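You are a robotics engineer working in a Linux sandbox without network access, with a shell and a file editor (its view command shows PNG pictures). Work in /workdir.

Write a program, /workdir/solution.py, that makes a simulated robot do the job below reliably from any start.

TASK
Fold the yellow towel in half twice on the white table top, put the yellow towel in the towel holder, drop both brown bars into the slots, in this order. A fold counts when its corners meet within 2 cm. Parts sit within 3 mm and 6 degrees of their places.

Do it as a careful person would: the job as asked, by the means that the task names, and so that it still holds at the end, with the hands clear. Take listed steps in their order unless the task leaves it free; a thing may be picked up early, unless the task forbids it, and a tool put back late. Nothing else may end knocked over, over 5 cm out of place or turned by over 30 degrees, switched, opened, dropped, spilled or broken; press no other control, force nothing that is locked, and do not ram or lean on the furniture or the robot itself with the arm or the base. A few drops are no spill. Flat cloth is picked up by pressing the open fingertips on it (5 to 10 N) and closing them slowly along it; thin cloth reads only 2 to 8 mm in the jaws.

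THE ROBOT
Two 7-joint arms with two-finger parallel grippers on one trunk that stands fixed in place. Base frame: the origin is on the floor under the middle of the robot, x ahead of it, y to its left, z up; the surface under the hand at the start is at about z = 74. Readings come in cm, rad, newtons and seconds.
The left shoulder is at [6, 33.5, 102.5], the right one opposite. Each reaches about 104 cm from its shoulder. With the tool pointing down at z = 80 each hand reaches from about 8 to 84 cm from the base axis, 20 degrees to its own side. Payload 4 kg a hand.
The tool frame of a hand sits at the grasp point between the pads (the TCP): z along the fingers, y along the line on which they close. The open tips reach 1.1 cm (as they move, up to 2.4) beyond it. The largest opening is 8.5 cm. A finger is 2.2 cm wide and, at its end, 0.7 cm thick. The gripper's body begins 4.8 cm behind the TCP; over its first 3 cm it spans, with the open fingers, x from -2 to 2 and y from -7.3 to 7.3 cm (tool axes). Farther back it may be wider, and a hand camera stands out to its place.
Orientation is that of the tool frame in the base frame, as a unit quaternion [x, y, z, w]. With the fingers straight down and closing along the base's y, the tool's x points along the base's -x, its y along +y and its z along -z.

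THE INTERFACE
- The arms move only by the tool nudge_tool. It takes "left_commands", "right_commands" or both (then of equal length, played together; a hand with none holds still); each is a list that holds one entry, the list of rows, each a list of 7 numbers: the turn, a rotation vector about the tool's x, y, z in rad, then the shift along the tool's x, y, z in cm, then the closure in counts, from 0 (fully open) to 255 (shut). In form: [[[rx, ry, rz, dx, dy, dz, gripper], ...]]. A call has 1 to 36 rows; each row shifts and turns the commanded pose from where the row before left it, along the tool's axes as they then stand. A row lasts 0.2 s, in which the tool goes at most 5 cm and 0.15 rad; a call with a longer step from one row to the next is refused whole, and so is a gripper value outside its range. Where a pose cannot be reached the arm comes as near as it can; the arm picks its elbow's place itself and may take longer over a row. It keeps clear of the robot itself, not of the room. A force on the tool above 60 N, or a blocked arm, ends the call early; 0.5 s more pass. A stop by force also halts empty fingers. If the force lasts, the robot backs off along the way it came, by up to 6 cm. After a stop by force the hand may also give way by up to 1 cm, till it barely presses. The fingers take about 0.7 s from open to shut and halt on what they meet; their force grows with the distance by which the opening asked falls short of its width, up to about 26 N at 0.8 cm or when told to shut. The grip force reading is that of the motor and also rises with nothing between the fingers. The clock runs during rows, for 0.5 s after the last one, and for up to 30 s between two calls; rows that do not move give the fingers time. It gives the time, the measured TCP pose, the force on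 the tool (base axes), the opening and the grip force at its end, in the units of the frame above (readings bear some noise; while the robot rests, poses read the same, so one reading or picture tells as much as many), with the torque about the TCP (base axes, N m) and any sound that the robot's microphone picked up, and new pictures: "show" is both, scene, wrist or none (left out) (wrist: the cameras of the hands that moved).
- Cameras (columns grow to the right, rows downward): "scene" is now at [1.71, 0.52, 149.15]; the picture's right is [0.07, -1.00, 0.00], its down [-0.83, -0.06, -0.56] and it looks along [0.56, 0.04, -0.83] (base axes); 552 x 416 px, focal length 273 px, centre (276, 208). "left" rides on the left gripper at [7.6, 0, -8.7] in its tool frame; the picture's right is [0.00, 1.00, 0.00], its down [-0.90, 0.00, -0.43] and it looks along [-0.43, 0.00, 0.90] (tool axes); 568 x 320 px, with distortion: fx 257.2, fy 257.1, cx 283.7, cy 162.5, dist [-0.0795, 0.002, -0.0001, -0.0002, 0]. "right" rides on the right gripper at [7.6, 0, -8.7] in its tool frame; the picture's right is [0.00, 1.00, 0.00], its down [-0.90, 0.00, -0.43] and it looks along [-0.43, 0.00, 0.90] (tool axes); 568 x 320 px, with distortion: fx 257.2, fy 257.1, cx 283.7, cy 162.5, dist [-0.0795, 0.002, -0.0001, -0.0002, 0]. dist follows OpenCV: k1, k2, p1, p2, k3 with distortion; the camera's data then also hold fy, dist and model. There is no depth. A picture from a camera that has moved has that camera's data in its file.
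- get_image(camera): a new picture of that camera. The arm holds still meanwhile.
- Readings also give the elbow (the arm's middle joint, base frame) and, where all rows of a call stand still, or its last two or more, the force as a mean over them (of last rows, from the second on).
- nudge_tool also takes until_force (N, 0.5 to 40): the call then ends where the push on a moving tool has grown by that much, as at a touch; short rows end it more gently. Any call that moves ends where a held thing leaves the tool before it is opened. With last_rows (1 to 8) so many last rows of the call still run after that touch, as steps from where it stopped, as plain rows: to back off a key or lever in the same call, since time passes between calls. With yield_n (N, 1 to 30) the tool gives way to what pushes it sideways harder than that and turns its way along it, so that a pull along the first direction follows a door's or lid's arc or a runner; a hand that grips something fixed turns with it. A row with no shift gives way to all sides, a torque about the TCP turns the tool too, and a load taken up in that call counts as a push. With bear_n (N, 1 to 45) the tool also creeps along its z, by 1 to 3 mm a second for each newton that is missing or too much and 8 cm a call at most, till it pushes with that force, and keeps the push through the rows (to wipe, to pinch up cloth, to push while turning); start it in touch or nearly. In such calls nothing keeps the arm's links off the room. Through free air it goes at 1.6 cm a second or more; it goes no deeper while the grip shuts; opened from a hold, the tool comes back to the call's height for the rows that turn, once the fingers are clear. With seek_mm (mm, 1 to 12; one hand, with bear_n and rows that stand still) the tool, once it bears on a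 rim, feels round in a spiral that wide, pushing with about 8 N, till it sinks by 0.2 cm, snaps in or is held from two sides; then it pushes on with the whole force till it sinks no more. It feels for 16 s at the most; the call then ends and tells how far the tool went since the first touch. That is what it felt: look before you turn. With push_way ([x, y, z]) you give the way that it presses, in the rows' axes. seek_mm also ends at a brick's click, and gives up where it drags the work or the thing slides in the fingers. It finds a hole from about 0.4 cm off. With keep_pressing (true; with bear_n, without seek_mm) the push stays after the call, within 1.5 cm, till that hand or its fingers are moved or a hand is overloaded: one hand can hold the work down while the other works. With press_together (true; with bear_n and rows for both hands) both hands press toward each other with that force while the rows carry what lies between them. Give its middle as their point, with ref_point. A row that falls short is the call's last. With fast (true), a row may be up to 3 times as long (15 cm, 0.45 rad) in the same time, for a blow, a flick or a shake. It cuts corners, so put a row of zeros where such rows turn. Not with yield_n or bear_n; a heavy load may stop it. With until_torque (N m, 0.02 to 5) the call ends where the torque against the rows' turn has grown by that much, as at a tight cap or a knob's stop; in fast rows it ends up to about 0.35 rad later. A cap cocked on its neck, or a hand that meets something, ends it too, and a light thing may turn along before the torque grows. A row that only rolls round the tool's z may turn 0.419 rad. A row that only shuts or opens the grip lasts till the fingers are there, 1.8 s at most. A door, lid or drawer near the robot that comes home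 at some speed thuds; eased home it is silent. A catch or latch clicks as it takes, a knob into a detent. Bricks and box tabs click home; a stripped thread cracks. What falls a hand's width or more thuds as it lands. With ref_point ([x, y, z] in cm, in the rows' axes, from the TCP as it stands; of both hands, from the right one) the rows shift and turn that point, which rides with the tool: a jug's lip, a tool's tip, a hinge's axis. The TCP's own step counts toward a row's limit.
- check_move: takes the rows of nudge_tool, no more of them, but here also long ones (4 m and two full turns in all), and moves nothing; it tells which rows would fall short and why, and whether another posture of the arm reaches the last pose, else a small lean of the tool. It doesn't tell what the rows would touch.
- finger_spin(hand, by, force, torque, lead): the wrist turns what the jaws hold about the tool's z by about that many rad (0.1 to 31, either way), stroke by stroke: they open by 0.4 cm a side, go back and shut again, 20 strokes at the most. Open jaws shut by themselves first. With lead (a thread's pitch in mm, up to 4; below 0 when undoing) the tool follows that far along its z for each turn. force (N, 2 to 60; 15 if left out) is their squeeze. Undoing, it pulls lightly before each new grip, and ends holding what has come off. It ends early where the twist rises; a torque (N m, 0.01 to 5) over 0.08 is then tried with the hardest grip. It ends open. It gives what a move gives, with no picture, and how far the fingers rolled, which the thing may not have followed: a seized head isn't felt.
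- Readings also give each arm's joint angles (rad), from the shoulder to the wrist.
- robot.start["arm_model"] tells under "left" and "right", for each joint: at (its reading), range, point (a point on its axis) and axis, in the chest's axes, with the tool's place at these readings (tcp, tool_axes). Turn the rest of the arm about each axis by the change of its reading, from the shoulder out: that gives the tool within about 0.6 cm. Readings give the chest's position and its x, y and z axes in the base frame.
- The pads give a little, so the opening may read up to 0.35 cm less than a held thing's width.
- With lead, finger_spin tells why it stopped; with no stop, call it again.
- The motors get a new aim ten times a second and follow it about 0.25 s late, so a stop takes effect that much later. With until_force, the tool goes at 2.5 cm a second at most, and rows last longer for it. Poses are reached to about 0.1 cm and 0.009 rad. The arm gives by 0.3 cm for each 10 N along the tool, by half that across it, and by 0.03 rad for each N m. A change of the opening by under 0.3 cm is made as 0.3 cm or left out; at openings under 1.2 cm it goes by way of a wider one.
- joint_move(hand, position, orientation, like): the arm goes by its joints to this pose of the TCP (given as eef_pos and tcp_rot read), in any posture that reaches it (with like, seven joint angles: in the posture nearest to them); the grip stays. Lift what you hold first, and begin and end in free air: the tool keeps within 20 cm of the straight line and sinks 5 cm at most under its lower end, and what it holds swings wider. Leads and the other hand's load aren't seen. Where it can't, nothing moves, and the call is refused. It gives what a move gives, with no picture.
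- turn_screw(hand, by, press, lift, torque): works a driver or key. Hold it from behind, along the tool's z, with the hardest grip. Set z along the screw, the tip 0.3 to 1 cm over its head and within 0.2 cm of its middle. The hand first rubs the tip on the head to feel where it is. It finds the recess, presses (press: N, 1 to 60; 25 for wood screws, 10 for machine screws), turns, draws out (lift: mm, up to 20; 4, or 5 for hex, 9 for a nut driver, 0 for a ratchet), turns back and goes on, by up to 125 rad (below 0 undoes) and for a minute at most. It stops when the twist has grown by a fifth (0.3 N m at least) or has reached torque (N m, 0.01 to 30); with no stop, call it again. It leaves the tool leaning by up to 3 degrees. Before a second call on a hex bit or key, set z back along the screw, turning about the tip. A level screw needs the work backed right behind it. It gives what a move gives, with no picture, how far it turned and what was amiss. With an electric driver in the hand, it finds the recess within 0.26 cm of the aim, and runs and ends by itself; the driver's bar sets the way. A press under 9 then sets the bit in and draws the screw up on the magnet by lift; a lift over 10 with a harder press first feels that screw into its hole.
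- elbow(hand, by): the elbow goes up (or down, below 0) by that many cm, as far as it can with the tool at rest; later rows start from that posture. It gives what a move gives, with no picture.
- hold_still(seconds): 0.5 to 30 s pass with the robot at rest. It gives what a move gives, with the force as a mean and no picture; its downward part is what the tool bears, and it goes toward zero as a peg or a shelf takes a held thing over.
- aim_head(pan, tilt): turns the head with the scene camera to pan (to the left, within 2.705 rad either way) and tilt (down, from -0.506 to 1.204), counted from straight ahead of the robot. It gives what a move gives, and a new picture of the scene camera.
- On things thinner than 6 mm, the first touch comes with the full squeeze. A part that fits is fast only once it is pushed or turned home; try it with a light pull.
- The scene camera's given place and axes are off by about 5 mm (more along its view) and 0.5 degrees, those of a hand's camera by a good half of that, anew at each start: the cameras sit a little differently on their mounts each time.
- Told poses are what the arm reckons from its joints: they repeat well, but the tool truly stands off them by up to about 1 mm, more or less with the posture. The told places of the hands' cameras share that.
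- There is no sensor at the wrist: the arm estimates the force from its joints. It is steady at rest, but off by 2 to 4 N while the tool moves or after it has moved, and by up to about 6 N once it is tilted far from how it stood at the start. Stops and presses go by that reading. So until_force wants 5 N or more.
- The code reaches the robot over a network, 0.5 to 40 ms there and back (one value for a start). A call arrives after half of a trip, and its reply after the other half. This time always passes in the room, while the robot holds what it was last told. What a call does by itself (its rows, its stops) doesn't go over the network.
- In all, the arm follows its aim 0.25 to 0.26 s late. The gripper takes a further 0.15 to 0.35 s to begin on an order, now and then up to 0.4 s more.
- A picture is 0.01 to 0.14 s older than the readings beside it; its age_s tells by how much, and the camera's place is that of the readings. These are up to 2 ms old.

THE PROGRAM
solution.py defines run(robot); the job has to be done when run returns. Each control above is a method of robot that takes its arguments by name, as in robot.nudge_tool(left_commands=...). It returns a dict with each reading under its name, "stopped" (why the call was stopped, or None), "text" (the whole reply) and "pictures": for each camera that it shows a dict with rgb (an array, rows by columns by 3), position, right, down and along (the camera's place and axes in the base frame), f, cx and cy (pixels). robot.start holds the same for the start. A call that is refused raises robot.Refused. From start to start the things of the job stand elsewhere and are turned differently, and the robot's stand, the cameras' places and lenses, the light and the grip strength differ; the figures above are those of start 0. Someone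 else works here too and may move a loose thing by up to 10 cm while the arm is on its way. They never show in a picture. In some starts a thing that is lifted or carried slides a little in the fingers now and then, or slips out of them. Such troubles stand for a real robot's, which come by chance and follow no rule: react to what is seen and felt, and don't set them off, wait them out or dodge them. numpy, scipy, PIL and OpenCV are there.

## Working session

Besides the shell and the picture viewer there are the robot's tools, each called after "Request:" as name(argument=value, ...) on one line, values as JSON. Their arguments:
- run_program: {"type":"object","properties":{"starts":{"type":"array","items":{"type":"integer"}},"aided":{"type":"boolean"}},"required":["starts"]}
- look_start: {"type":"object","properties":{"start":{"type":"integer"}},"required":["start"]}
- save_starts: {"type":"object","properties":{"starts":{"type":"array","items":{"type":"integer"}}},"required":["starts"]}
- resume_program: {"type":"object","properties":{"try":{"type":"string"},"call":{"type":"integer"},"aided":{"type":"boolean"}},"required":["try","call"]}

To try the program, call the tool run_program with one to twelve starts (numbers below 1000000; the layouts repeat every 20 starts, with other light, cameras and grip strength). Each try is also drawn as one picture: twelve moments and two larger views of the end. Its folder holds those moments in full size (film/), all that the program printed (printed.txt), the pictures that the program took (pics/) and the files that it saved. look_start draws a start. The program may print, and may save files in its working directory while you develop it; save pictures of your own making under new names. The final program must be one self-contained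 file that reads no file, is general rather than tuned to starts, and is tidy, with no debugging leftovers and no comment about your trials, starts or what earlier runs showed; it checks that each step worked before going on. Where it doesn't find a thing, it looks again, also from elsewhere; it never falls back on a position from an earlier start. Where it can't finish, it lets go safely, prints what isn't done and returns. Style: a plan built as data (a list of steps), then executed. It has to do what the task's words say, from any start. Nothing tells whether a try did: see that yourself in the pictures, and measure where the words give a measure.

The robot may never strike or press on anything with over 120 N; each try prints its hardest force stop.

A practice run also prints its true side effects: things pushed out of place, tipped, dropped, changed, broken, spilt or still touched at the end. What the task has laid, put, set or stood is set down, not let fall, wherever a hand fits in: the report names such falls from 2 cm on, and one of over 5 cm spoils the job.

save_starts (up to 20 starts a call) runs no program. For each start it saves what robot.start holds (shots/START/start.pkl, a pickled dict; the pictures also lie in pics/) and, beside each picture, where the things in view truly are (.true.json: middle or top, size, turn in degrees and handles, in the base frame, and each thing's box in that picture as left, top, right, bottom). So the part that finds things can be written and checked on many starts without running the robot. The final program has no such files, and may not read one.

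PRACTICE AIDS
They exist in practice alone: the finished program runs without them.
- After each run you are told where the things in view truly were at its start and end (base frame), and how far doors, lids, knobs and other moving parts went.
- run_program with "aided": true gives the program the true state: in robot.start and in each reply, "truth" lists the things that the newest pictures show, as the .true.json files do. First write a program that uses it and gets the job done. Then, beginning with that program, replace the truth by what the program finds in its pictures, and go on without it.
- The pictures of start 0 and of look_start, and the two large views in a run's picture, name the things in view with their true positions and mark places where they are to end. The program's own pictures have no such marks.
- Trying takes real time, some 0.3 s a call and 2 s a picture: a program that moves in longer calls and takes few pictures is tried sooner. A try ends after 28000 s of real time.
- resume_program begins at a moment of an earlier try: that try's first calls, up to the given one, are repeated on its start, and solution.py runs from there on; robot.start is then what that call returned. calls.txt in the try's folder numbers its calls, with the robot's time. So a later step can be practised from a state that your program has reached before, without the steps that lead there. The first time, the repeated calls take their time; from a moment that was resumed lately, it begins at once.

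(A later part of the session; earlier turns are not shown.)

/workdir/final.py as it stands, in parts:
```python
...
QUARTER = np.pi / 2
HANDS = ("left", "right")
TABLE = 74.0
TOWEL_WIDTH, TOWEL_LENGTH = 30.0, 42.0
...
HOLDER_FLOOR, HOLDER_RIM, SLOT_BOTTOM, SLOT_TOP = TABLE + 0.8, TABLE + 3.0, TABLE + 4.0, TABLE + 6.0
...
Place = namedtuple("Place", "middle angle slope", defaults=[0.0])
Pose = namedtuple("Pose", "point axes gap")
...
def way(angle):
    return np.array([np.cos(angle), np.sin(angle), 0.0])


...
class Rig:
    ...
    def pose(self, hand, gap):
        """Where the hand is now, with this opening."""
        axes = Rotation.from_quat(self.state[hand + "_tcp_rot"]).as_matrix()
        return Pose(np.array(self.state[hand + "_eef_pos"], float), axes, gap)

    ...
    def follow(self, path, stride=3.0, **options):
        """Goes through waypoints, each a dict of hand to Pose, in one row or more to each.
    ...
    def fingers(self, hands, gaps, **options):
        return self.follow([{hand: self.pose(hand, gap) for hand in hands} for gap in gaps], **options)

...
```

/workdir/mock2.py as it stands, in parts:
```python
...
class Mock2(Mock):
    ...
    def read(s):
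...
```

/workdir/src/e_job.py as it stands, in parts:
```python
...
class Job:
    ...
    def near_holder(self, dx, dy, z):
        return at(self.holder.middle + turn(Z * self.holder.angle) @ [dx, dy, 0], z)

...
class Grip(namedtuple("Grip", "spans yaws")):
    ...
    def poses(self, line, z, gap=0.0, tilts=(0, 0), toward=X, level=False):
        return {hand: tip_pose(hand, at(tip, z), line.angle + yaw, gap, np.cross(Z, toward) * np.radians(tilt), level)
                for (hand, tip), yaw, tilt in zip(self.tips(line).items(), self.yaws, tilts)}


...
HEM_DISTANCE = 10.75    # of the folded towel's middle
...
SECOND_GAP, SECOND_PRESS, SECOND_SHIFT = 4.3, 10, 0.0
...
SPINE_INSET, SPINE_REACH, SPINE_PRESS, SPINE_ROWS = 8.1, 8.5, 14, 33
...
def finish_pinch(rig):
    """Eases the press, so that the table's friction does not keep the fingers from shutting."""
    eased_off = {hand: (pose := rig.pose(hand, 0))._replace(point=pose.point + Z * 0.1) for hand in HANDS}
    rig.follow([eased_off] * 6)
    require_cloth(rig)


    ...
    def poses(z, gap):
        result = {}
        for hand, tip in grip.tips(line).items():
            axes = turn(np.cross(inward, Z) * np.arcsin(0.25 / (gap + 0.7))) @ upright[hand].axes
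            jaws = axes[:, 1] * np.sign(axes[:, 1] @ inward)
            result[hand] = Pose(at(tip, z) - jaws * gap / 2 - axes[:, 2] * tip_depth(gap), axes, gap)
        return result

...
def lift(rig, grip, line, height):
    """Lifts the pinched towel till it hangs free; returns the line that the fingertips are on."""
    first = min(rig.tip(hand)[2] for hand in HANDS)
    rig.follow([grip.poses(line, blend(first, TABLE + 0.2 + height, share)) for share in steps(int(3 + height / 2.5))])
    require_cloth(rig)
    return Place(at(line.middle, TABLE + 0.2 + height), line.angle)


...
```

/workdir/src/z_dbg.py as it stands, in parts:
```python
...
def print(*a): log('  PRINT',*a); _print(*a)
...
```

```bash
cd /workdir && sed -n 1,330p src/e_job.py
```

```text
# ---------------------------------------------------------------- what is known of the table

CALIBRATION_LOOKS = [(-7, -6, 19, 30), (0, -6, 15, 90), (7, -3, 19, 180), (8, -28, 21, 180)]


class Job:
    """The robot and the latest knowledge of where things are."""

    def __init__(self, robot):
        self.rig = Rig(robot)
        self.holder = None      # its Place
        self.bench = None       # a free spot on the table that both hands reach
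        self.towel = None       # its middle
        self.filled = set()     # the sides, 1 (far) or -1 (near), whose slots hold a bar
        self.astray = []        # Places of bars that lie on the holder outside the slots

    def near_holder(self, dx, dy, z):
        return at(self.holder.middle + turn(Z * self.holder.angle) @ [dx, dy, 0], z)

    def park_right(self):
        self.rig.seat("right", np.array([36.0, -58.0, 100.0]), -QUARTER)

    def park_left(self):
        self.rig.seat("left", np.array([38.0, 24.0, 112.0]), QUARTER)

    def scene_views(self):
        """The scene camera's picture, then more of them with the arms out of the way and the head turned."""
        yield self.rig.look("scene")
        self.park_right()
        self.park_left()
        for pan in (0.45, -0.45, 0.0):
            self.rig.robot.aim_head(pan=pan, tilt=1.0)
            yield self.rig.look("scene")

    def let_go(self):
        """Lowers what the hands hold, opens them and lifts them clear."""
        rig = self.rig
        holding = [hand for hand in HANDS if 0.12 < rig.gap(hand) < BAR_WIDTH + 0.6]
        if holding:
            rig.shift(holding, Z * (TABLE + 0.6 - min(rig.tip(hand)[2] for hand in holding)), 0, 1.0, until_force=7)
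            rig.fingers(holding, [2.6, 4.0])
        for hand in HANDS:
            if (rise := TABLE + 18 - rig.tip(hand)[2]) > 1:
                rig.fingers([hand], [4.0])
                rig.shift([hand], rise * (Z + 0.2 * way(heading(SHOULDER[hand] - rig.tip(hand)))), 4.0)


def look_at_holder(job):
    """Measures the holder's place from above, searching for it if need be; returns the view."""
    def guesses():
        if job.holder:
            yield job.holder
        yield from filter(None, (spot_holder(view, (50, 25), 25) for view in job.scene_views()))

    for job.holder in guesses():
        for height in (18, 24):
            job.rig.seat("left", job.near_holder(0, -7, TABLE + height), job.holder.angle + QUARTER)
            view = job.rig.look("left")
            if place := measure_holder(view, job.holder):
                job.holder = place
                return view
    raise Trouble("the holder was not found")


def surveyed(job):
    return job.bench is not None


def survey(job):
    """Finds the holder and calibrates the left hand's camera on it."""
    rig = job.rig
    job.park_right()
    look_at_holder(job)
    views = []
    for dx, dy, height, yaw in CALIBRATION_LOOKS:
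        rig.move({"left": tip_pose("left", job.near_holder(dx, dy, TABLE + height), np.radians(yaw), OPEN)})
        views.append(rig.look("left"))
    place, mount = fit_holder(views, job.holder, calibrate=True)
    require(place and (abs(mount) < 5 * MOUNT_PLAY).all(), "the looks at the holder do not agree")
    job.holder, rig.mounts["left"] = place, mount
    job.bench = at(place.middle + [np.clip(50 - place.middle[0], -1.5, 7), -30.5, 0], TABLE)


# ---------------------------------------------------------------- the towel

class Grip(namedtuple("Grip", "spans yaws")):
    """Both hands on one line across the towel, at `spans` from its middle, jaws square to the line."""

    def tips(self, line):
        return {hand: line.middle + span * way(line.angle) for hand, span in zip(HANDS, self.spans)}

    def poses(self, line, z, gap=0.0, tilts=(0, 0), toward=X, level=False):
        return {hand: tip_pose(hand, at(tip, z), line.angle + yaw, gap, np.cross(Z, toward) * np.radians(tilt), level)
                for (hand, tip), yaw, tilt in zip(self.tips(line).items(), self.yaws, tilts)}


# How a hanging towel is laid: its size along the way and how far it hangs from the fingertips; the fingertips'
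# height at which the hem touches down; the runs to that height, along it, and after the towel has unrolled; the
# hands' tilts at the beginning and at the end; and the opening that lets go.
Lay = namedtuple("Lay", "length hang touch lead skim drag tilts_first tilts_last release")

TOWEL_SIZES = [(TOWEL_WIDTH, TOWEL_LENGTH), (TOWEL_LENGTH / 2, TOWEL_WIDTH), (TOWEL_LENGTH / 2, TOWEL_WIDTH / 2)]
PLY = 0.118     # of the towel, as the jaws read it
CLOSING_STEP = 0.6
HEM_DISTANCE = 10.75    # of the folded towel's middle

FIRST_GRIP = Grip((13.1, -13.7), (np.pi, -np.pi))
FIRST_GAP, FIRST_PRESS, FIRST_SHIFT = 4.2, 7, -0.1
FIRST_LAY = Lay(TOWEL_LENGTH / 2, 19.1, 18.3, 4.5, 0.0, 3.5, (0, 0), (10, 10), 3.8)

SECOND_GRIP = Grip((8.6, -9.55), (np.pi, 0.0))
SECOND_GAP, SECOND_PRESS, SECOND_SHIFT = 4.3, 10, 0.0
SECOND_LAY = Lay(TOWEL_WIDTH / 2, 13.1, 12.8, 2.0, 5.0, 3.0, (0, 0), (10, 25), 3.8)

CARRY_GRIP = Grip((8.6, -8.6), (np.pi, 0.0))
SPINE_INSET, SPINE_REACH, SPINE_PRESS, SPINE_ROWS = 8.1, 8.5, 14, 33
HOLDER_LAY = Lay(TOWEL_WIDTH / 2, 7.5, 6.9, 1.6, 2.6, 1.7, (15, 38), (0, 20), 7.6)


def measure_towel(job, folds):
    """The corners of the towel's outline, seen from above; searches for it if need be."""
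    def guesses():
        for _ in range(0 if job.towel is None else 3):
            yield job.towel
        for view in job.scene_views():
            if (found := spot_towel(view)) is not None:
                yield found
                yield job.towel

    rig = job.rig
    for guess in guesses():
        rig.seat("right", at(guess - [9, 28, 0], TABLE + 21), 0.0 if folds else -np.pi)
        rig.seat("left", at(guess + [TOWEL_SIZES[folds][0] / 2 - 5, 3, 0], TABLE + 21), np.pi, swivel=SWIVEL_OUT)
        view = rig.look("left")
        corners = towel_corners(view, guess, TABLE + 0.2 * (1 + folds))
        found = spot_towel(view) if corners is None else corners.mean(0)
        job.towel = guess if found is None else found
        if corners is not None and apart(guess, job.towel) < 4:
            return corners
    raise Trouble("the towel's outline was not seen")


def has_size(corners, folds, tolerance):
    return (abs(side_lengths(corners) - np.tile(TOWEL_SIZES[folds], 2)) < tolerance).all()


def folded(job, folds):
    return has_size(measure_towel(job, folds), folds, 2.0)


def hover(job, poses, corners):
    job.rig.move(poses)
    require(cloth_areas(job.rig.look("left"), corners, 2.0)[1] < 25, "the towel has been moved")


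def require_cloth(rig):
    require(all(rig.gap(hand) > 0.1 for hand in HANDS), "a hand does not hold the towel")


def finish_pinch(rig):
    """Eases the press, so that the table's friction does not keep the fingers from shutting."""
    eased_off = {hand: (pose := rig.pose(hand, 0))._replace(point=pose.point + Z * 0.1) for hand in HANDS}
    rig.follow([eased_off] * 6)
    require_cloth(rig)


def pinch(job, grip, line, corners, gap, press):
    """Presses the open fingertips on the cloth to either side of a line and shuts them slowly along it."""
    rig = job.rig
    hover(job, grip.poses(line, TABLE + 10, gap, level=True), corners)
    rig.move(grip.poses(line, TABLE + 1, gap, level=True), 2.0)
    for _ in range(5):      # a fingertip that lifts off for a moment ends the call
        rig.fingers(HANDS, [gap] * 8, bear_n=press)
        if not rig.fingers(HANDS, [*np.arange(gap - CLOSING_STEP, 1.1, -CLOSING_STEP), 0], bear_n=press):
            break
        gap = min(rig.gap(hand) for hand in HANDS)
    finish_pinch(rig)


def unpinch(rig, grip, line, gap, press):
    """Sets the pinched cloth back on the table and spreads it flat with the opening fingertips."""
    rig.move(grip.poses(line, TABLE + 0.6, level=True), 0.7)
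    rig.fingers(HANDS, [0] * 5, bear_n=press)
    rig.fingers(HANDS, [*np.arange(1.3, gap, 0.35), gap, gap, gap], bear_n=press)
    rig.shift(HANDS, Z * 8, gap)


def pinch_spine(job, grip, line, corners, reach):
    """Pinches the folded edge: one fingertip rests on the cloth at `line`, the other sweeps the edge up to it."""
    rig = job.rig
    inward = way(line.angle + QUARTER)
    upright = grip.poses(line, TABLE, level=True)

    def poses(z, gap):
        result = {}
        for hand, tip in grip.tips(line).items():
            axes = turn(np.cross(inward, Z) * np.arcsin(0.25 / (gap + 0.7))) @ upright[hand].axes
            jaws = axes[:, 1] * np.sign(axes[:, 1] @ inward)
            result[hand] = Pose(at(tip, z) - jaws * gap / 2 - axes[:, 2] * tip_depth(gap), axes, gap)
        return result

    hover(job, poses(TABLE + 10, reach), corners)
    rig.move(poses(TABLE + 1.3, reach), 2.0)
    rig.fingers(HANDS, [reach] * 8, bear_n=SPINE_PRESS)
    offsets = {hand: rig.pose(hand, None).point - pose.point for hand, pose in poses(TABLE, reach).items()}
    gaps = list(np.linspace(reach, 1.3, SPINE_ROWS))
    # The fingers lag a row behind their orders, so each row's pose is that for the opening before.
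    rig.follow([{hand: Pose(p.point + offsets[hand], p.axes, order) for hand, p in poses(TABLE, gap).items()}
                for gap, order in zip(gaps + [1.0] * 3, gaps[1:] + [0] * 4)], bear_n=SPINE_PRESS)
    finish_pinch(rig)


def lift(rig, grip, line, height):
    """Lifts the pinched towel till it hangs free; returns the line that the fingertips are on."""
    first = min(rig.tip(hand)[2] for hand in HANDS)
    rig.follow([grip.poses(line, blend(first, TABLE + 0.2 + height, share)) for share in steps(int(3 + height / 2.5))])
    require_cloth(rig)
    return Place(at(line.middle, TABLE + 0.2 + height), line.angle)


def lay_path(lay, goal, toward):
    """Fingertip places that land the hanging towel's hem, unroll the rest from there and pull it straight."""
    high, low = 3.2, 0.9
    runs = np.cumsum([0, lay.lead, lay.skim, 1.05 * (lay.touch - high), lay.drag, high - low])
    heights = [lay.touch + 3, lay.touch, lay.touch, high, high, low]
    start = goal + toward * (lay.hang - lay.length / 2 - runs[-1])
    return [(start + toward * run + Z * np.interp(run, runs, heights), run / runs[-1])
            for run in np.unique(np.r_[np.linspace(0, runs[-1], int(runs[-1] / 0.9)), runs].round(2))]


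def swing(rig, grip, line, goal, tilts_from, tilts_to, toward):
    """Carries the hanging towel, at its height, to another line."""
    z = line.middle[2]
    rig.follow([grip.poses(Place(blend(line.middle, goal.middle, s), blend(line.angle, goal.angle, s)), z,
                           tilts=blend(np.array(tilts_from), np.array(tilts_to), s), toward=toward) for s in eased(18)])
    require_cloth(rig)
    return Place(at(goal.middle, z), goal.angle)


def release(rig, opening):
    """Opens the jaws without sinking the lower fingertip, and draws them back out of the cloth."""
    poses = {hand: rig.pose(hand, None) for hand in HANDS}

    def row(gap, back):
        return {hand: Pose(point + Z * abs(axes[2, 1]) * (gap - 0.4) / 2 - axes[:, 2] * back, axes, gap)
                for hand, (point, axes, _) in poses.items()}

    rig.follow([row(gap, 0) for gap in [1.4, *blend(1.4, opening, steps(2)), opening]]
               + [row(opening, back) for back in 5 * steps(5)])
    rig.shift(HANDS, Z * 5, opening)


def lay_down(rig, grip, line, lay, goal, toward):
    """Carries the hanging towel on and lays it flat, with its middle at the goal and its fold foremost."""
    path = lay_path(lay, goal, toward)
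    line = swing(rig, grip, line, Place(path[0][0], heading(toward) + QUARTER), lay.tilts_first, lay.tilts_first, toward)
    first, last = np.array(lay.tilts_first), np.array(lay.tilts_last)
    lead_in = [(blend(line.middle, path[0][0], share), 0) for share in steps(4)]
    rig.follow([grip.poses(Place(point, line.angle), point[2], tilts=blend(first, last, share ** 2), toward=toward)
                for point, share in lead_in + path])
    release(rig, lay.release)


def fold(job, grip, line, lay, goal, toward):
    """Lifts the towel by its pinched middle, so that the halves hang together, and lays them down."""
    job.towel = goal
    lay_down(job.rig, grip, lift(job.rig, grip, line, lay.hang + 4.7), lay, goal, toward)


def fold_once(job):
    far_left, near_left, near_right, far_right = corners = measure_towel(job, 0)
    require(has_size(corners, 0, 9), "the towel does not lie spread out")
    angle = heading(far_left - near_left + far_right - near_right)
    line = Place(job.towel + way(angle + QUARTER) * FIRST_SHIFT, angle)
    pinch(job, FIRST_GRIP, line, corners, FIRST_GAP, FIRST_PRESS)
    fold(job, FIRST_GRIP, line, FIRST_LAY, job.bench, X)


def fold_twice(job):
    _, near_left, near_right, _ = corners = measure_towel(job, 1)
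    require(has_size(corners, 1, 5), "the towel does not lie folded once")
    angle = heading(near_left - near_right) - QUARTER
    line = Place((near_left + near_right) / 2 + way(angle) * HEM_DISTANCE
                 + way(angle + QUARTER) * SECOND_SHIFT, angle)
    pinch(job, SECOND_GRIP, line, corners, SECOND_GAP, SECOND_PRESS)
    lift(job.rig, SECOND_GRIP, line, 2.0)
    if job.rig.gap("right") < 2.5 * PLY:
        unpinch(job.rig, SECOND_GRIP, line, SECOND_GAP, SECOND_PRESS)
        raise Trouble("the lower layer is not in the fingers")
    fold(job, SECOND_GRIP, line, SECOND_LAY, job.bench, -Y)


def stowed(job):
    if apart(job.towel, job.holder.middle) > HOLDER_SIZE[1] / 2:
        return False
    job.park_right()
    view = look_at_holder(job)
    rim = np.array([job.near_holder(x * HOLDER_SIZE[0] / 2, y * HOLDER_SIZE[1] / 2, HOLDER_RIM)
                    for x, y in ((1, 1), (-1, 1), (-1, -1), (1, -1))])
    within, beyond = cloth_areas(view, rim, 0.0)
    return within > np.prod(TOWEL_SIZES[2]) / 3 and beyond < 5


def stow_towel(job):
    rig, grip, lay = job.rig, CARRY_GRIP, HOLDER_LAY
    _, _, near_right, far_right = corners = measure_towel(job, 2)
    require(has_size(corners, 2, 5) and apart(job.towel, job.holder.middle) > 19, "the towel does not lie folded on the table")
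    angle = heading(far_right - near_right)
    line = Place(near_right + way(angle) * HEM_DISTANCE + way(angle + QUARTER) * SPINE_INSET, angle)
    pinch_spine(job, grip, line, corners, SPINE_REACH)
    line = lift(rig, grip, Place(line.middle - way(angle + QUARTER) * 0.5, angle), 18.8)
    halfway = Place(blend(line.middle, job.holder.middle, 0.6), job.holder.angle)
    line = swing(rig, grip, line, halfway, (0, 0), lay.tilts_first, -Y)
    rig.raise_elbow("left")
    for _ in range(3):
        line = swing(rig, grip, line, job.holder, lay.tilts_first, lay.tilts_first, -Y)
        was, job.holder = job.holder, measure_holder(rig.look("left"), job.holder) or job.holder
        if apart(was.middle, job.holder.middle) < 2:
            break
    job.towel = job.holder.middle
    lay_down(rig, grip, line, lay, job.near_holder(0, -1.7, HOLDER_FLOOR), way(job.holder.angle - QUARTER))


# ---------------------------------------------------------------- the bars

BAR_OPENING = 4.2
BAR_GRIP_HEIGHT = 0.4       # of the fingertips over the bar's underside
TABLE_CLEARANCE = 3.2       # of a carried bar's underside
SLOT_CLEARANCE = SLOT_TOP - SLOT_BOTTOM + 1.6
```

```bash
cd /workdir && sed -n 330,540p src/e_job.py; cat src/f_plan.py
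```

```text
SLOT_CLEARANCE = SLOT_TOP - SLOT_BOTTOM + 1.6
SIDES = (1, -1)
LEFT_REACH = 62             # from the shoulder, with the hand upright
HANDOVER_YAW = {"left": np.pi, "right": 0.0}
HANDOVER_BACK = 3.5


def bar_pose(hand, bar, rise, gap, back=0.0, aside=0.0):
    """The hand across a bar, `rise` over the height of the grip and `back` from its middle toward the camera."""
    tip = bar.middle + turn(Z * bar.angle) @ [-back, aside, BAR_GRIP_HEIGHT + rise]
    return {hand: tip_pose(hand, tip, bar.angle, gap, level=True)}


def slot_place(job, side):
    return Place(job.near_holder(side * SLOT_OFFSET, 0, SLOT_BOTTOM), job.holder.angle + QUARTER)


def bar_ends(bar):
    along = way(bar.angle) * np.cos(bar.slope) + Z * np.sin(bar.slope)
    return bar.middle + np.outer([1, -1], along) * BAR_LENGTH / 2


def in_slot(job, bar, side):
    slot = slot_place(job, side)
    errors = (bar_ends(bar) - slot.middle) @ turn(Z * slot.angle)
    return (abs(errors[:, 1:]) < [0.6, 1.1]).all() and abs(errors[:, 0].mean()) < 1.2


def locate_bar(job, hand, bar):
    """Measures the bar that lies about here; returns its place and whether it lies on its side."""
    rig = job.rig
    lowest = np.radians(15 if hand == "left" else -172)
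    bar = bar._replace(angle=lowest + (bar.angle - lowest) % np.pi)
    rig.seat(hand, at(bar.middle - way(bar.angle) * 6.5, TABLE + 19), bar.angle)
    for _ in range(4):
        views = []
        for aside in (np.copysign(5, (SHOULDER[hand] - bar.middle) @ way(bar.angle + QUARTER)), 0):
            rig.move(bar_pose(hand, bar, 11, OPEN, back=6.5, aside=aside))
            views.append(rig.look(hand))
        was, (bar, rolled) = bar, measure_bar(views[1], views[0], bar.middle)
        require(abs(bar.middle[2] - TABLE - 4) < 6, "what was seen is no bar")
        if np.linalg.norm(was.middle - bar.middle) < 1.5 and way(was.angle) @ way(bar.angle) > 0.995:
            return (Place(at(bar.middle, TABLE), bar.angle) if lies_flat(bar) else bar), rolled
    raise Trouble("the bar does not lie still")


def bars_seated(job, count):
    """Looks which slots hold a bar, and notes any bar that lies on the holder outside them."""
    guesses = spot_bars(look_at_holder(job), at(job.holder.middle, SLOT_BOTTOM), 12)
    bars = [locate_bar(job, "left", guess)[0] for guess in guesses]
    job.filled = {side for side in SIDES for bar in bars if in_slot(job, bar, side)}
    job.astray = [bar for bar in bars if not any(in_slot(job, bar, side) for side in SIDES)]
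    return len(job.filled) >= count


def nearer_hand(bar):
    return "left" if apart(bar.middle, SHOULDER["left"]) < LEFT_REACH or bar.middle[1] > 0 else "right"


def find_loose_bar(job):
    """The hand for the next bar, the bar's place, and whether it lies on its side."""
    def guesses():
        while job.astray:
            yield job.astray.pop()
        for view in job.scene_views():
            seated = [view.on_plane(view.pixels(slot_place(job, side).middle), TABLE) for side in job.filled]
            for bar in sorted(spot_bars(view, job.bench - Y * 15, 42), key=lambda bar: -bar.middle[1]):
                if all(apart(bar.middle, other) > 5 for other in seated):
                    yield bar

    for guess in guesses():
        hand = nearer_hand(guess)
        (job.park_right if hand == "left" else job.park_left)()
        try:
            bar, rolled = locate_bar(job, hand, guess)
        except (Trouble, job.rig.robot.Refused):
            continue
        if not any(in_slot(job, bar, side) for side in SIDES):
            return hand, bar, rolled
    raise Trouble("no loose bar was found")


def require_bar(rig, hand):
    require(abs(rig.gap(hand) - BAR_WIDTH) < 0.5, "the bar is not in the fingers")


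def settle(rig, goal):
    """Goes to a pose and takes out what error is left."""
    rig.move(goal, 2.0)
    rig.move(goal)


def close_on_bar(rig, hand):
    rig.fingers([hand], [3.0, 2.2, 0, 0])
    require_bar(rig, hand)


def take_bar(job, hand, bar, height, back=0.0):
    """Grips a bar and lifts its underside to a height; returns how far back of its middle it is held."""
    rig = job.rig
    settle(rig, bar_pose(hand, bar, 3, BAR_OPENING, back))
    rig.move(bar_pose(hand, bar, 0, BAR_OPENING, back), 0.5, until_force=10)
    require(rig.tip(hand)[2] < bar.middle[2] + BAR_HEIGHT - 0.7, "the fingers met something")
    close_on_bar(rig, hand)
    held = (bar.middle - rig.tip(hand)) @ way(bar.angle)
    rig.shift([hand], Z * (height - bar.middle[2]), 0)
    require_bar(rig, hand)
    return held


def set_bar_down(job, hand, goal, back):
    rig = job.rig
    rig.move(bar_pose(hand, goal, TABLE_CLEARANCE, 0, back), 2.0)
    require_bar(rig, hand)
    rig.move(bar_pose(hand, goal, 0.05, 0, back), 0.4, until_force=7)
    rig.fingers([hand], [2.6, BAR_OPENING])
    rig.shift([hand], Z * 14, BAR_OPENING, 2.5)
    job.park_right()
    return goal


def lies_flat(bar):
    return (bar_ends(bar)[:, 2] < TABLE + 1.1).all()


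def bring_to_bench(job, hand, bar):
    """Sets a bar down where the left hand reaches it; returns that place."""
    goal = Place(job.bench, np.copysign(QUARTER, SHOULDER[hand][1]))
    droop = abs(np.sin(bar.slope)) * BAR_LENGTH / 2
    height = TABLE + TABLE_CLEARANCE if lies_flat(bar) else max(bar.middle[2], SLOT_TOP) + droop + 1.5
    held = take_bar(job, hand, bar, height)
    job.rig.move(bar_pose(hand, goal, height - TABLE, 0, held), 2.0)
    return set_bar_down(job, hand, goal, held)


def roll_upright(job, giver, bar):
    """Passes a bar that lies on its side to the other hand, the two at a right angle, and sets it on the bench."""
    rig, taker = job.rig, "left" if giver == "right" else "right"
    places = {hand: Place(job.bench, yaw) for hand, yaw in HANDOVER_YAW.items()}
    axis = job.bench + Z * (TABLE_CLEARANCE + BAR_HEIGHT / 2)

    def leaning(hand, away, gap):
        point, axes, _ = bar_pose(hand, places[hand], TABLE_CLEARANCE + away, gap, HANDOVER_BACK)[hand]
        roll = turn(-X * np.copysign(QUARTER / 2, SHOULDER[hand][1]))
        return {hand: Pose(axis + roll @ (point - axis), roll @ axes, gap)}

    take_bar(job, giver, bar, TABLE + TABLE_CLEARANCE, HANDOVER_BACK)
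    rig.move(bar_pose(giver, places[giver], TABLE_CLEARANCE, 0, HANDOVER_BACK), 2.0)
    rig.move(leaning(giver, 0, 0), 2.0)
    rig.seat(taker, at(job.bench + Y * np.copysign(28, SHOULDER[taker][1]), TABLE + 24), HANDOVER_YAW[taker])
    require_bar(rig, giver)
    rig.move(leaning(taker, 9, BAR_OPENING))
    rig.move(leaning(taker, 0, BAR_OPENING), 1.0, until_force=10)
    close_on_bar(rig, taker)
    rig.fingers([giver], [2.6, BAR_OPENING])
    rig.move(leaning(giver, 24, BAR_OPENING), 2.5)
    return set_bar_down(job, taker, places[taker], HANDOVER_BACK)


def line_up(job, side, held):
    """Holds the bar over its slots, following the holder if that has been moved."""
    rig = job.rig
    for _ in range(5):
        settle(rig, bar_pose("left", slot_place(job, side), SLOT_CLEARANCE, 0, back=held))
        require_bar(rig, "left")
        place, _ = fit_holder([rig.look("left")], job.holder)
        if place is None:
            rig.move(bar_pose("left", slot_place(job, 0), 13, 0, back=7), 2.0)
            place = measure_holder(rig.look("left"), job.holder)
            require(place, "the holder is not where it was seen")
        was, job.holder = job.holder, place
        if apart(was.middle, place.middle) < 0.5:
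            return
    raise Trouble("the holder does not stand still")


def slot_bar(job):
    rig, side = job.rig, max(set(SIDES) - job.filled)
    hand, bar, rolled = find_loose_bar(job)
    for _ in range(3):
        if hand == "left" and lies_flat(bar) and not rolled:
            break
        guess = (roll_upright if rolled and lies_flat(bar) else bring_to_bench)(job, hand, bar)
        hand, (bar, rolled) = "left", locate_bar(job, "left", guess)
    require(lies_flat(bar) and not rolled, "the bar does not lie upright on the table")
    held = take_bar(job, "left", bar, SLOT_BOTTOM + SLOT_CLEARANCE)
    line_up(job, side, held)
    settle(rig, bar_pose("left", slot_place(job, side), SLOT_CLEARANCE - 0.8, 0, back=held))
    rig.move(bar_pose("left", slot_place(job, side), 0, 0, back=held), 0.25, until_force=5)
    require_bar(rig, "left")
    if rig.tip("left")[2] > SLOT_BOTTOM + BAR_GRIP_HEIGHT + 0.7:
        rig.fingers(["left"], [0] * 3, bear_n=8, seek_mm=4)
    rig.fingers(["left"], [2.6, BAR_OPENING])
    rig.shift(["left"], Z * 10, BAR_OPENING)


def hands_clear(job):
    return all(job.rig.tip(hand)[2] > TABLE + 24 for hand in HANDS)


def clear_hands(job):
    job.park_right()
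    job.park_left()


# ---------------------------------------------------------------- the plan

# A step's action is repeated till its check passes, `tries` times at the most.
Step = namedtuple("Step", "name action check tries")

PLAN = [
    Step("find the holder", survey, surveyed, 4),
    Step("fold the towel in half", fold_once, partial(folded, folds=1), 3),
    Step("fold the towel in half again", fold_twice, partial(folded, folds=2), 3),
    Step("put the towel in the holder", stow_towel, stowed, 3),
    Step("set one bar into its slots", slot_bar, partial(bars_seated, count=1), 15),
    Step("set the other bar into its slots", slot_bar, partial(bars_seated, count=2), 15),
    Step("take the hands away", clear_hands, hands_clear, 2),
]


def guarded(job, name, action):
    """Runs an action; if it gets into trouble, says so and frees the hands."""
    troubles = (Trouble, job.rig.robot.Refused)
    try:
        return action(job)
    except troubles as trouble:
        print(f"{name}: {trouble}")
    with suppress(*troubles):
        job.let_go()
    return None


def attempt(job, step):
    for _ in range(step.tries):
        guarded(job, step.name, step.action)
        if guarded(job, step.name, step.check):
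            return True
    return False


def run(robot):
    job = Job(robot)
    for index, step in enumerate(PLAN):
        if not attempt(job, step):
            guarded(job, "take the hands away", clear_hands)
            print("Not done:", "; ".join(later.name for later in PLAN[index:-1]))
            return
    print("Done.")
```

```bash
cd /workdir && cat src/z_dbg.py src/x16.py b4.sh v3.sh r3.sh src/x17.py; cat t17.py | head -60
```

```text
# ---- debug wrapper
import pickle, sys, traceback
LOG=open('log.txt','w'); HIST=[]; TR={}; NP=[0]; TAG=['']
def log(*a): _print(*a,file=LOG,flush=True)
def f2(v,n=2): return str(np.round(np.array(v,float),n).tolist()).replace(' ','')
class Spy:
    def __init__(s,r): s.r=r; s.start=r.start; s.Refused=r.Refused; s.n=0; s.note(r.start)
    def note(s,r):
        if r.get('pictures') and r.get('truth'):
            seen={}
            for t in r['truth']:
                if 'centre' in t: seen.setdefault(t['name'],{})[tuple(t['centre'])]=t
            TR.update({k:list(v.values()) for k,v in seen.items()})
    def __getattr__(s,name):
        def call(**k):
            r=getattr(s.r,name)(**k); s.n+=1; s.note(r)
            HIST.append(dict(n=s.n,tag=TAG[0],name=name,kw={a:b for a,b in k.items()},r={a:b for a,b in r.items() if a!='pictures'},pic={c:{a:b for a,b in p.items() if a!='rgb'} for c,p in (r.get('pictures') or {}).items()}))
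            if r.get('stopped'): log('   #%d STOP'%s.n,r['stopped'][:110])
            for l in r.get('text','').split('\n'):
                if 'out of reach' in l: log('   #%d'%s.n,l[:150])
            return r
        return call
def wrap(name,after):
    f=globals()[name]
    def g(*a,**k):
        r=f(*a,**k)
        try: after(r,*a,**k)
        except Exception as e: log('   dbg error',name,repr(e))
        return r
    globals()[name]=g
def spread():
    c=np.array(TR['yellow towel'][0]['own_corners']); return c,np.linalg.norm(c[:,None]-c[None],axis=2)
def _towel(r,job,*a):
    c,d=spread(); o=np.array(TR['yellow towel'][0]['corners'])
    log(' #%d towel'%SPY.n,'sides',f2(side_lengths(r),1),'mid-err',f2((r.mean(0)-o.mean(0))[:2],1),'own',f2(c[[3,2,1]]-c[0],1),'F1 %.1f %.1f M %.1f'%(d[0,3],d[1,2],d.max()),'top',TR['yellow towel'][0]['top_z'])
def _holder(r,job,*a):
    t=TR['towel holder'][0]; r=job.holder
    log(' #%d holder'%SPY.n,f2((r.middle-t['centre'])[:2]),'%.2f'%np.degrees(r.angle),t['yaw'],f2(t['centre'][:2],1))
def _bar(r,job,hand,g):
    b,rolled=r; t=min(TR['holder bar'],key=lambda t:apart(t['centre'],b.middle))
    log(' #%d bar'%SPY.n,hand,f2(np.array(t['centre'])-at(job.holder.middle,0),1),'err',f2(b.middle+Z-t['centre']),'%.1f'%((np.degrees(b.angle)-t['yaw']+90)%180-90),'slope %.0f'%np.degrees(b.slope),'tilt',t['tilt'],'ROLLED'*int(rolled))
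def _cloth(r,rig,*a):
    rig.robot.get_image(camera='right'); log('   #%d gaps'%SPY.n,rig.gap('left'),rig.gap('right'),rig.state['left_grasp_force'],rig.state['right_grasp_force'])
def _stowed(r,job):
    c,d=spread(); log(' #%d stowed'%SPY.n,r,'M %.1f'%d.max(),'mid',f2((np.array(TR['yellow towel'][0]['centre'])-TR['towel holder'][0]['centre'])[:2],1),'top',TR['yellow towel'][0]['top_z'])
def _hang(r,rig,*a):
    rig.robot.get_image(camera='right'); c,d=spread(); log('   #%d hang'%SPY.n,f2(c[[3,2,1]]-c[0],1),'gaps',rig.gap('left'),rig.gap('right'),rig.state['left_grasp_force'],rig.state['right_grasp_force'])
wrap('lift',_hang)
wrap('measure_towel',_towel); wrap('look_at_holder',_holder); wrap('line_up',_holder); wrap('locate_bar',_bar); wrap('finish_pinch',_cloth); wrap('stowed',_stowed)
PLAN=[s._replace(check=stowed) if s.name.startswith('put') else s for s in PLAN]
_run=run; _attempt=attempt
def attempt(job,step):
    TAG[0]=step.name; log('#%d t=%.0f'%(SPY.n,job.rig.state['t']),step.name); ok=_attempt(job,step)
    if step.action is survey and ok: m=job.rig.mounts['left']; log('  mount',f2(np.degrees(m[:3])),f2(m[3:])); _holder(0,job)
    pickle.dump(HIST,open('hist.pkl','wb')); return ok
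_print=print
def print(*a): log('  PRINT',*a); _print(*a)
def run(robot):
    global SPY
    SPY=Spy(robot)
    try: _run(SPY)
    except Exception: log(traceback.format_exc()); raise
    finally:
        pickle.dump(HIST,open('hist.pkl','wb'))
        away(robot)
def away(robot):
    try:
        r=Rig(robot); r.state=robot.hold_still(seconds=0.5); r.seat('right',np.array([30,-65.,100]),-QUARTER); r.seat('right',np.array([3,-78.,92]),-QUARTER)
        robot.get_image(camera='right'); robot.aim_head(pan=2.0,tilt=-0.4)
    except Exception as e: log('end',e)
PLAN=[s._replace(tries=3 if i==2 else 1) if i else s for i,s in enumerate(PLAN[:4])]+PLAN[-1:]
def stroke(job,y0,press=7):
    rig,grip=job.rig,CARRY_GRIP; line=Place(job.near_holder(0,y0,TABLE),job.holder.angle); inward=way(line.angle+QUARTER)
    rig.seat('left',at(grip.tips(line)['left'],TABLE+21),np.pi,swivel=SWIVEL_OUT); rig.seat('right',at(job.bench-[9,0,0],TABLE+21),0.0)
    def poses(z,gap):
        return {h:tip_pose(h,at(t,z)+inward*gap/2,line.angle+yaw,gap,level=True) for (h,t),yaw in zip(grip.tips(line).items(),grip.yaws)}
    rig.move(poses(TABLE+12,1.4)); rig.move(poses(HOLDER_FLOOR+1.6,1.4),1.0); rig.fingers(HANDS,[1.4]*8,bear_n=press)
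    off={h:rig.pose(h,None).point-p.point for h,p in poses(TABLE,1.4).items()}; gaps=list(np.linspace(1.4,8.4,21))
    rig.follow([{h:Pose(p.point+off[h],p.axes,o) for h,p in poses(TABLE,g).items()} for g,o in zip([1.4]+gaps+[8.4],gaps+[8.4]*2)],bear_n=press)
    rig.shift(HANDS,Z*12,8.4)
STROKE=False
_stow=stow_towel
def stow2(job):
    _stow(job)
    if STROKE:
        job.rig.robot.get_image(camera='right'); c,d=spread(); T=TR['yellow towel'][0]; o=np.array(T['corners']); log('  before',f2(c[[3,2,1]]-c[0],1),'M %.1f'%d.max(),T['top_z'],'spine %.1f'%(o[:,1].min()-job.holder.middle[1]))
        stroke(job,o[:,1].min()-job.holder.middle[1]+STROKE)
        job.rig.robot.get_image(camera='right'); c,d=spread(); log('  after ',f2(c[[3,2,1]]-c[0],1),'M %.1f'%d.max(),TR['yellow towel'][0]['top_z'])
PLAN=[s._replace(action=stow2) if s.action is stow_towel else s for s in PLAN]
_run16=run
def run(robot):
    k=layout(robot); v='; '.join(V[(k//d)%len(V)] for d,V in VARS); log('VAR',v); exec(v,globals()); _run16(robot)
#!/bin/bash
# b4.sh "[(div,[variants]),...]"
cd /workdir; echo "VARS=$1" > src/var.py; ./build.sh "src/var.py src/lays.py $X src/x16.py"; python3 -c "import ast;ast.parse(open('solution.py').read())"; date +%T
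#!/bin/bash
# v3.sh STAGES "python statements" [extra files]
cd /workdir; python3 -c "import sys;print('STAGES=%r\nVAR=%r'%tuple(sys.argv[1:3]))" "$1" "$2" > src/var.py; ./build.sh "src/r1.py src/var.py $3 src/x13.py"; python3 -c "import ast;ast.parse(open('solution.py').read())"
#!/bin/bash
cd /workdir; for d in $(ls -d runs/* | tail -$1); do r=${d##*/}; echo "$r $(sed -n 2p $d/log.txt|cut -c5-) $(grep -h 'trouble\|STOP\|Error' $d/log.txt | cut -c1-80) top $(grep ' towel\|stowed' $d/log.txt | grep -o 'top 7[0-9.]*' | cut -c5- | tr '\n' ' ')"; grep -h " hang \| end \| peek" $d/log.txt | cut -c1-100; python3 t17.py ${r%%_*} | tail -n +2; done; date +%T
def held_line(rig):
    l,r=rig.tip('left'),rig.tip('right'); return Place(at((l+r)/2,TABLE),heading(l-r))
def g(rig,w): log('   peek',w,' '.join('%.2f/%.0f'%(rig.gap(h),rig.state[h+'_grasp_force']) for h in HANDS),rig.state['stopped'] or '')
def fold_twice(job):
    rig=job.rig; line=held_line(rig); g(rig,'start')
    for o in ORD:
        rig.fingers(HANDS,[o]*2,until_force=40); g(rig,o)
    peek(rig,'peek')
    for z in (2,16):
        lift(rig,SECOND_GRIP,line,z)
    raise Trouble('x')
import sys,pickle,glob,numpy as np
from t14 import tw,tip
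def M(e): return np.linalg.norm(e[:,None]-e[None],axis=2).max()
def f(v): return '['+' '.join('%.1f'%x for x in v)+']'
for run in sys.argv[1:]:
  for d in sorted(glob.glob(f'runs/{run}_start*'),key=lambda d:int(d.split('start')[1])):
    H=pickle.load(open(d+'/hist.pkl','rb')); print(d[5:],open(d+'/log.txt').readline().strip())
    for i,h in enumerate(H):
        k=h['kw']
        if not(k.get('bear_n') and 'left_commands' in k and 'right_commands' in k): continue
        g=[r[6] for r in k['left_commands'][0]]
        if not(g[-1]>250 and g[0]<250): continue
        if h['r'].get('stopped'): print('      (stop)'); continue
        c=[tw(x['r']) for x in H[:i] if x['pic'] and tw(x['r']) is not None][-1]
        E=[tw(x['r']) for x in H[i:] if x['pic'] and tw(x['r']) is not None]
        R0,R=H[i-1]['r'],H[i+1]['r']; p,_=tip(R0,'right'); q,_=tip(R0,'left'); u=(q-p)*[1,1,0]; u/=np.linalg.norm(u); n=np.cross([0,0,1],u)
        laid=([e for e in E[1:] if e[:,2].max()<76.5 and np.linalg.norm(e-E[0],axis=1).max()>5]+[E[0]])[0]; gg='g%.2f/%.2f'%(R['left_finger_gap'],R['right_finger_gap'])
        take=abs((c-p)@n)-abs((E[0]-p)@n)
        if 'again' in h['tag']:
            s='F2 lat R %5.2f/%5.2f L %5.2f in %.1f/%.1f'%((p-(c[0]+c[1])/2)@n,(p-(c[2]+c[3])/2)@n,(q-(c[0]+c[1])/2)@n,(p-(c[0]+c[1])/2)@u,(p-(c[2]+c[3])/2)@u)
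            out='y '+f((laid[[3,2,1]]-laid[0])[:,1])+' x '+f((laid[[3,2,1]]-laid[0])[:,0])+' M %.1f'%M(laid)
        elif 'fold' in h['tag']:
            s='F1 lat R %5.2f L %5.2f in %.1f %.1f'%((p-(c[1]+c[2])/2)@n,(q-(c[0]+c[3])/2)@n,(p-(c[1]+c[2])/2)@u,-(q-(c[0]+c[3])/2)@u)
            out='far '+f((laid[3]-laid[0])[:2])+' near '+f((laid[2]-laid[1])[:2])+' skew %.1f'%(laid[1,0]-laid[0,0])
        else:
            s='T  in %s len %s'%(f((p-c)@u),f(abs((c-p)@n)-R0['right_finger_gap']/2)); out='y '+f((laid[[3,2,1]]-laid[0])[:,1])+' x '+f((laid[[3,2,1]]-laid[0])[:,0])+' M %.1f'%M(laid)
        print('   ',s,gg,'take',f(take),out)
```

```bash
cd /workdir && cp src/e_job.py src/e_job_071.py && cat src/lays.py src/x13.py && python3 - <<'EOF'
import re
p='src/e_job.py'; s=open(p).read()
old=s[s.index("# How a hanging towel is laid"):s.index("TOWEL_SIZES =")]
new='''# How a hanging towel is laid: its size along the way and how far it hangs from the fingertips; the runs and heights
# of the fingertips while the hem lands; how far they pull after the towel has unrolled; the hands' tilts at the
# beginning and at the end; and the opening that lets go.
Lay = namedtuple("Lay", "length hang landing drag tilts_first tilts_last release")

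'''
s=s.replace(old,new)
s=s.replace("FIRST_LAY = Lay(TOWEL_LENGTH / 2, 19.1, 18.3, 4.5, 0.0, 3.5, (0, 0), (10, 10), 3.8)","FIRST_LAY = Lay(TOWEL_LENGTH / 2, 19.1, [(0, 21.3), (4.5, 18.3)], 3.5, (0, 0), (10, 10), 3.8)")
s=s.replace("SECOND_LAY = Lay(TOWEL_WIDTH / 2, 13.1, 12.8, 2.0, 5.0, 3.0, (0, 0), (10, 25), 3.8)","SECOND_LAY = Lay(TOWEL_WIDTH / 2, 13.1, [(0, 15.8), (2, 12.8), (7, 12.8)], 3.0, (0, 0), (10, 25), 3.8)")
s=s.replace("HOLDER_LAY = Lay(TOWEL_WIDTH / 2, 7.5, 6.9, 1.6, 2.6, 1.7, (15, 38), (0, 20), 7.6)","HOLDER_LAY = Lay(TOWEL_WIDTH / 2, 7.5, [(0, 7.9), (4, 6.9)], 0.3, (15, 38), (0, 20), 7.6)\nHOLDER_SHIFT = -2.0")
s=s.replace("job.near_holder(0, -1.7, HOLDER_FLOOR)","job.near_holder(0, HOLDER_SHIFT, HOLDER_FLOOR)")
s=s.replace('''    high, low = 3.2, 0.9
    runs = np.cumsum([0, lay.lead, lay.skim, 1.05 * (lay.touch - high), lay.drag, high - low])
    heights = [lay.touch + 3, lay.touch, lay.touch, high, high, low]
''','''    high, low = 3.2, 0.9
    runs, heights = np.transpose(lay.landing)
    runs = np.r_[runs, runs[-1] + np.cumsum([1.05 * (heights[-1] - high), lay.drag, high - low])]
    heights = np.r_[heights, high, high, low]
''')
s=s.replace('''SECOND_GAP, SECOND_PRESS, SECOND_SHIFT = 4.3, 10, 0.0''','''SECOND_GAP, SECOND_PRESS = 4.3, 10''')
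s=s.replace('''    line = Place((near_left + near_right) / 2 + way(angle) * HEM_DISTANCE
                 + way(angle + QUARTER) * SECOND_SHIFT, angle)
''','''    line = Place((near_left + near_right) / 2 + way(angle) * HEM_DISTANCE, angle)
''')
old=s[s.index("    rig.fingers(HANDS, [reach] * 8, bear_n=SPINE_PRESS)"):s.index("def lift(")]
new='''    for _ in range(5):
        rig.fingers(HANDS, [reach] * 8, bear_n=SPINE_PRESS)
        offsets = {hand: rig.pose(hand, None).point - pose.point for hand, pose in poses(TABLE, reach).items()}
        gaps = [*np.arange(reach, 1.4, -SWEEPING_STEP), 1.3]
        # The fingers lag a row behind their orders, so each row's pose is that for the opening before.
        sweep = [{hand: Pose(p.point + offsets[hand], p.axes, order) for hand, p in poses(TABLE, gap).items()}
                 for gap, order in zip(gaps + [1.0] * 3, gaps[1:] + [0] * 4)]
        if not rig.follow(sweep, bear_n=SPINE_PRESS) or (reach := min(rig.gap(hand) for hand in HANDS)) < 1.3:
            break
    finish_pinch(rig)


'''
s=s.replace(old,new)
s=s.replace("SPINE_INSET, SPINE_REACH, SPINE_PRESS, SPINE_ROWS = 8.1, 8.5, 14, 33","SPINE_INSET, SPINE_REACH, SPINE_PRESS = 8.1, 8.5, 14")
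s=s.replace("CLOSING_STEP = 0.6\n","CLOSING_STEP, SWEEPING_STEP = 0.6, 0.225\n")
open(p,'w').write(s)
import numpy as np
print(len([*np.arange(8.5,1.4,-0.225),1.3]), np.arange(8.5,1.4,-0.225)[-1])
EOF
grep -h "STOP" runs/0[5-7]*/log.txt | cut -c9-70 | sed 's/[0-9.]\+/N/g' | sort | uniq -c | sort -rn | head; cat runs/071_start99/log.txt | head -40
```

```text
LAYS={0: [74.6, 19.3, 45.4, -22.1, 58.5, -27.9], 1: [56.6, 17.5, 30.0, -25.7, 51.8, -33.0], 2: [54.6, 19.3, 25.4, -22.1, 54.0, -26.9], 3: [71.4, 27.3, 50.2, -18.8, 55.6, -23.9], 4: [59.7, 14.3, 30.3, -27.1, 41.3, -28.9], 5: [64.7, 24.3, 35.3, -17.1, 42.3, -20.3], 6: [64.6, 19.3, 35.4, -22.1, 43.8, -25.8], 7: [68.9, 9.9, 38.4, -30.7, 57.7, -40.4], 8: [59.6, 14.3, 30.4, -27.1, 45.9, -32.8], 9: [57.6, 16.0, 28.4, -25.6, 38.5, -34.3], 10: [62.6, 11.5, 36.0, -31.7, 46.4, -37.8], 11: [69.6, 19.3, 40.4, -22.1, 62.4, -27.2], 12: [69.7, 24.3, 40.3, -17.1, 62.2, -23.7], 13: [71.3, 14.7, 39.0, -24.5, 43.9, -32.1], 14: [72.2, 17.6, 37.9, -19.8, 47.3, -28.1], 15: [68.4, 27.3, 39.2, -14.1, 49.8, -19.5], 16: [58.2, 20.9, 28.8, -20.4, 53.2, -25.1], 17: [61.2, 22.3, 41.8, -24.5, 52.3, -28.3], 18: [54.9, 24.1, 21.5, -14.0, 48.7, -23.0], 19: [64.4, 14.3, 38.6, -29.4, 63.5, -36.1]}
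def layout(robot):
    T=robot.start['truth']; t=[t for t in T if t['name']=='yellow towel'][0]; k=np.r_[t['own_corners'][0][:2],t['own_corners'][2][:2]]; B=[t['centre'] for t in T if t['name']=='holder bar' and 'centre' in t]
    return min(LAYS,key=lambda s:np.linalg.norm(k-LAYS[s][:4])+0.3*min([apart(b,LAYS[s][4:]) for b in B] or [0]))
def peek(rig,w):
    rig.robot.get_image(camera='right'); c,d=spread(); log('   #%d'%SPY.n,w,f2(c[[3,2,1]]-c[0],1),'top',TR['yellow towel'][0]['top_z'],'g',rig.gap('left'),rig.gap('right'))
_release=release
def release(rig,opening):
    peek(rig,'end'); _release(rig,opening)
def run(robot):
    job,name=resumed(robot); log('VAR',STAGES,VAR); exec(VAR,globals())
    try:
        if '1' in STAGES: TAG[0]='fold'; fold_once(job)
        if '2' in STAGES: TAG[0]='fold again'; fold_twice(job)
        if '3' in STAGES: TAG[0]='put'; stow_towel(job); stowed(job)
        else: measure_towel(job,int(max(STAGES)))
    except (Trouble,robot.Refused) as e: log('trouble',e)
    pickle.dump(HIST,open('hist.pkl','wb')); away(robot)
33 1.525000000000011
     11 STOP stopped in row N (right hand): the held thing left the to
      9 STOP stopped in row N (left hand): the force on the tool chan
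      9 STOP stopped in row N (left hand): it sank and bears again, or
      8 STOP stopped in row N (left hand): the held thing left the too
      5 TOP stopped in row N (left hand): the held thing left the tool
      5 STOP stopped in row N (left hand): the force on the tool chang
      4 TOP stopped in row N (right hand): the held thing left the too
      3 STOP stopped in row N (right hand): the held thing left the t
      2 OP stopped in row N (left hand): the force on the tool change
      1 TOP stopped in row N (right hand): the held thing left the to
#0 t=0 find the holder
 #6 holder [-0.04,0.39] -0.00 -90.0 [54.0,30.5]
  mount [0.03,-0.2,-0.02] [0.1,-0.14,-0.01]
 #18 holder [-0.03,0.17] 0.09 -90.0 [54.0,30.5]
#18 t=34 fold the towel in half
 #24 towel sides [28.4,41.6,30.0,41.6] mid-err [-0.0,0.1] own [[3.4,-41.6,0.0],[-25.8,-43.7,0.0],[-29.2,-2.5,0.0]] F1 41.7 41.3 M 50.9 top 75.0
   #32 gaps 0.27 0.31 3.9 2.5
   #34 hang [[-0.3,-0.2,0.0],[-29.6,-2.3,0.3],[-29.7,-1.9,0.3]] gaps 0.27 0.31 4.1 2.5
 #44 towel sides [20.3,29.7,20.6,29.6] mid-err [-0.0,0.1] own [[0.4,0.0,-0.2],[0.4,-29.6,-0.2],[-0.1,-30.0,0.0]] F1 0.4 0.7 M 30.0 top 75.2
#44 t=101 fold the towel in half again
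 #48 towel sides [20.3,29.7,20.6,29.6] mid-err [-0.0,0.1] own [[0.4,0.0,-0.2],[0.4,-29.6,-0.2],[-0.1,-30.0,0.0]] F1 0.4 0.7 M 30.0 top 75.2
   #56 gaps 0.39 0.39 26.2 25.8
   #58 hang [[0.4,0.1,-0.1],[0.6,-26.2,-0.1],[0.2,-26.4,0.1]] gaps 0.35 0.39 26.0 26.2
   #60 hang [[0.4,-0.1,-0.1],[0.5,-3.5,-0.1],[0.0,-3.8,0.1]] gaps 0.35 0.39 26.1 25.8
 #70 towel sides [20.6,14.9,21.4,15.0] mid-err [-0.1,-0.1] own [[0.3,-0.2,-0.2],[0.6,-0.4,-0.4],[0.0,-1.1,-0.5]] F1 0.4 0.9 M 1.2 top 75.6
#70 t=145 put the towel in the holder
 #74 towel sides [20.6,14.8,21.2,15.0] mid-err [-0.1,-0.1] own [[0.3,-0.2,-0.2],[0.6,-0.4,-0.4],[0.0,-1.1,-0.5]] F1 0.4 0.9 M 1.2 top 75.6
   #82 gaps 0.82 0.9 20.6 25.0
   #84 hang [[0.3,-0.2,-0.2],[0.4,-0.4,-0.2],[0.1,-0.8,-0.4]] gaps 0.7 0.86 19.1 23.4
   #86 left hand out of reach, approached as far as the arm can: row 1
 #97 holder [-0.02,0.21] 0.01 -90.0 [54.0,30.5]
 #97 stowed True M 2.6 mid [-0.3,-0.3] top 78.0
#97 t=205 set one bar into its slots
 #107 bar right [9.5,-66.8,75.0] err [0.41,-0.43,0.0] -0.1 slope 0 tilt 0 
 #126 bar left [-1.5,-30.0,75.0] err [-0.0,0.24,0.0] 0.2 slope 0 tilt 0 
 #135 holder [-0.04,0.22] 0.11 -90.0 [54.0,30.5]
 #144 holder [-0.04,0.22] 0.14 -90.0 [54.0,30.5]
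 #151 bar left [5.9,-0.2,79.0] err [0.03,0.22,0.05] 0.1 slope -0 tilt 0 
#151 t=286 set the other bar into its slots
 #161 bar right [9.6,-74.1,75.0] err [0.52,-0.4,0.0] -0.1 slope 0 tilt 0 
   #167 STOP stopped in row 5 (right hand): the held thing left the tool; the commanded pose is now the measured one
  PRINT set the other bar into its slots: stopped in row 5 (right hand): the held thing left the tool; the commanded pose is now the measured one
 #172 holder [-0.04,0.18] 0.06 -90.0 [54.0,30.5]
 #179 bar left [5.9,-0.2,79.0] err [0.02,0.55,0.14] 0.2 slope -0 tilt 0 
 #190 bar right [8.8,-70.2,75.0] err [0.42,-0.37,0.0] 0.2 slope 0 tilt 0 
   #196 STOP stopped in row 13 (right hand): the held thing left the tool; the commanded pose is now the measured one
  PRINT set the other bar into its slots: stopped in row 13 (right hand): the held thing left the tool; the commanded pose is now the measured one
 #201 holder [-0.01,0.17] 0.07 -90.0 [54.0,30.5]
 #208 bar left [5.9,-0.2,79.0] err [0.03,0.32,0.2] 0.2 slope 0 tilt 0 
 #225 bar right [3.8,-50.6,75.0] err [0.2,-0.54,0.0] -0.3 slope 0 tilt 0 
```

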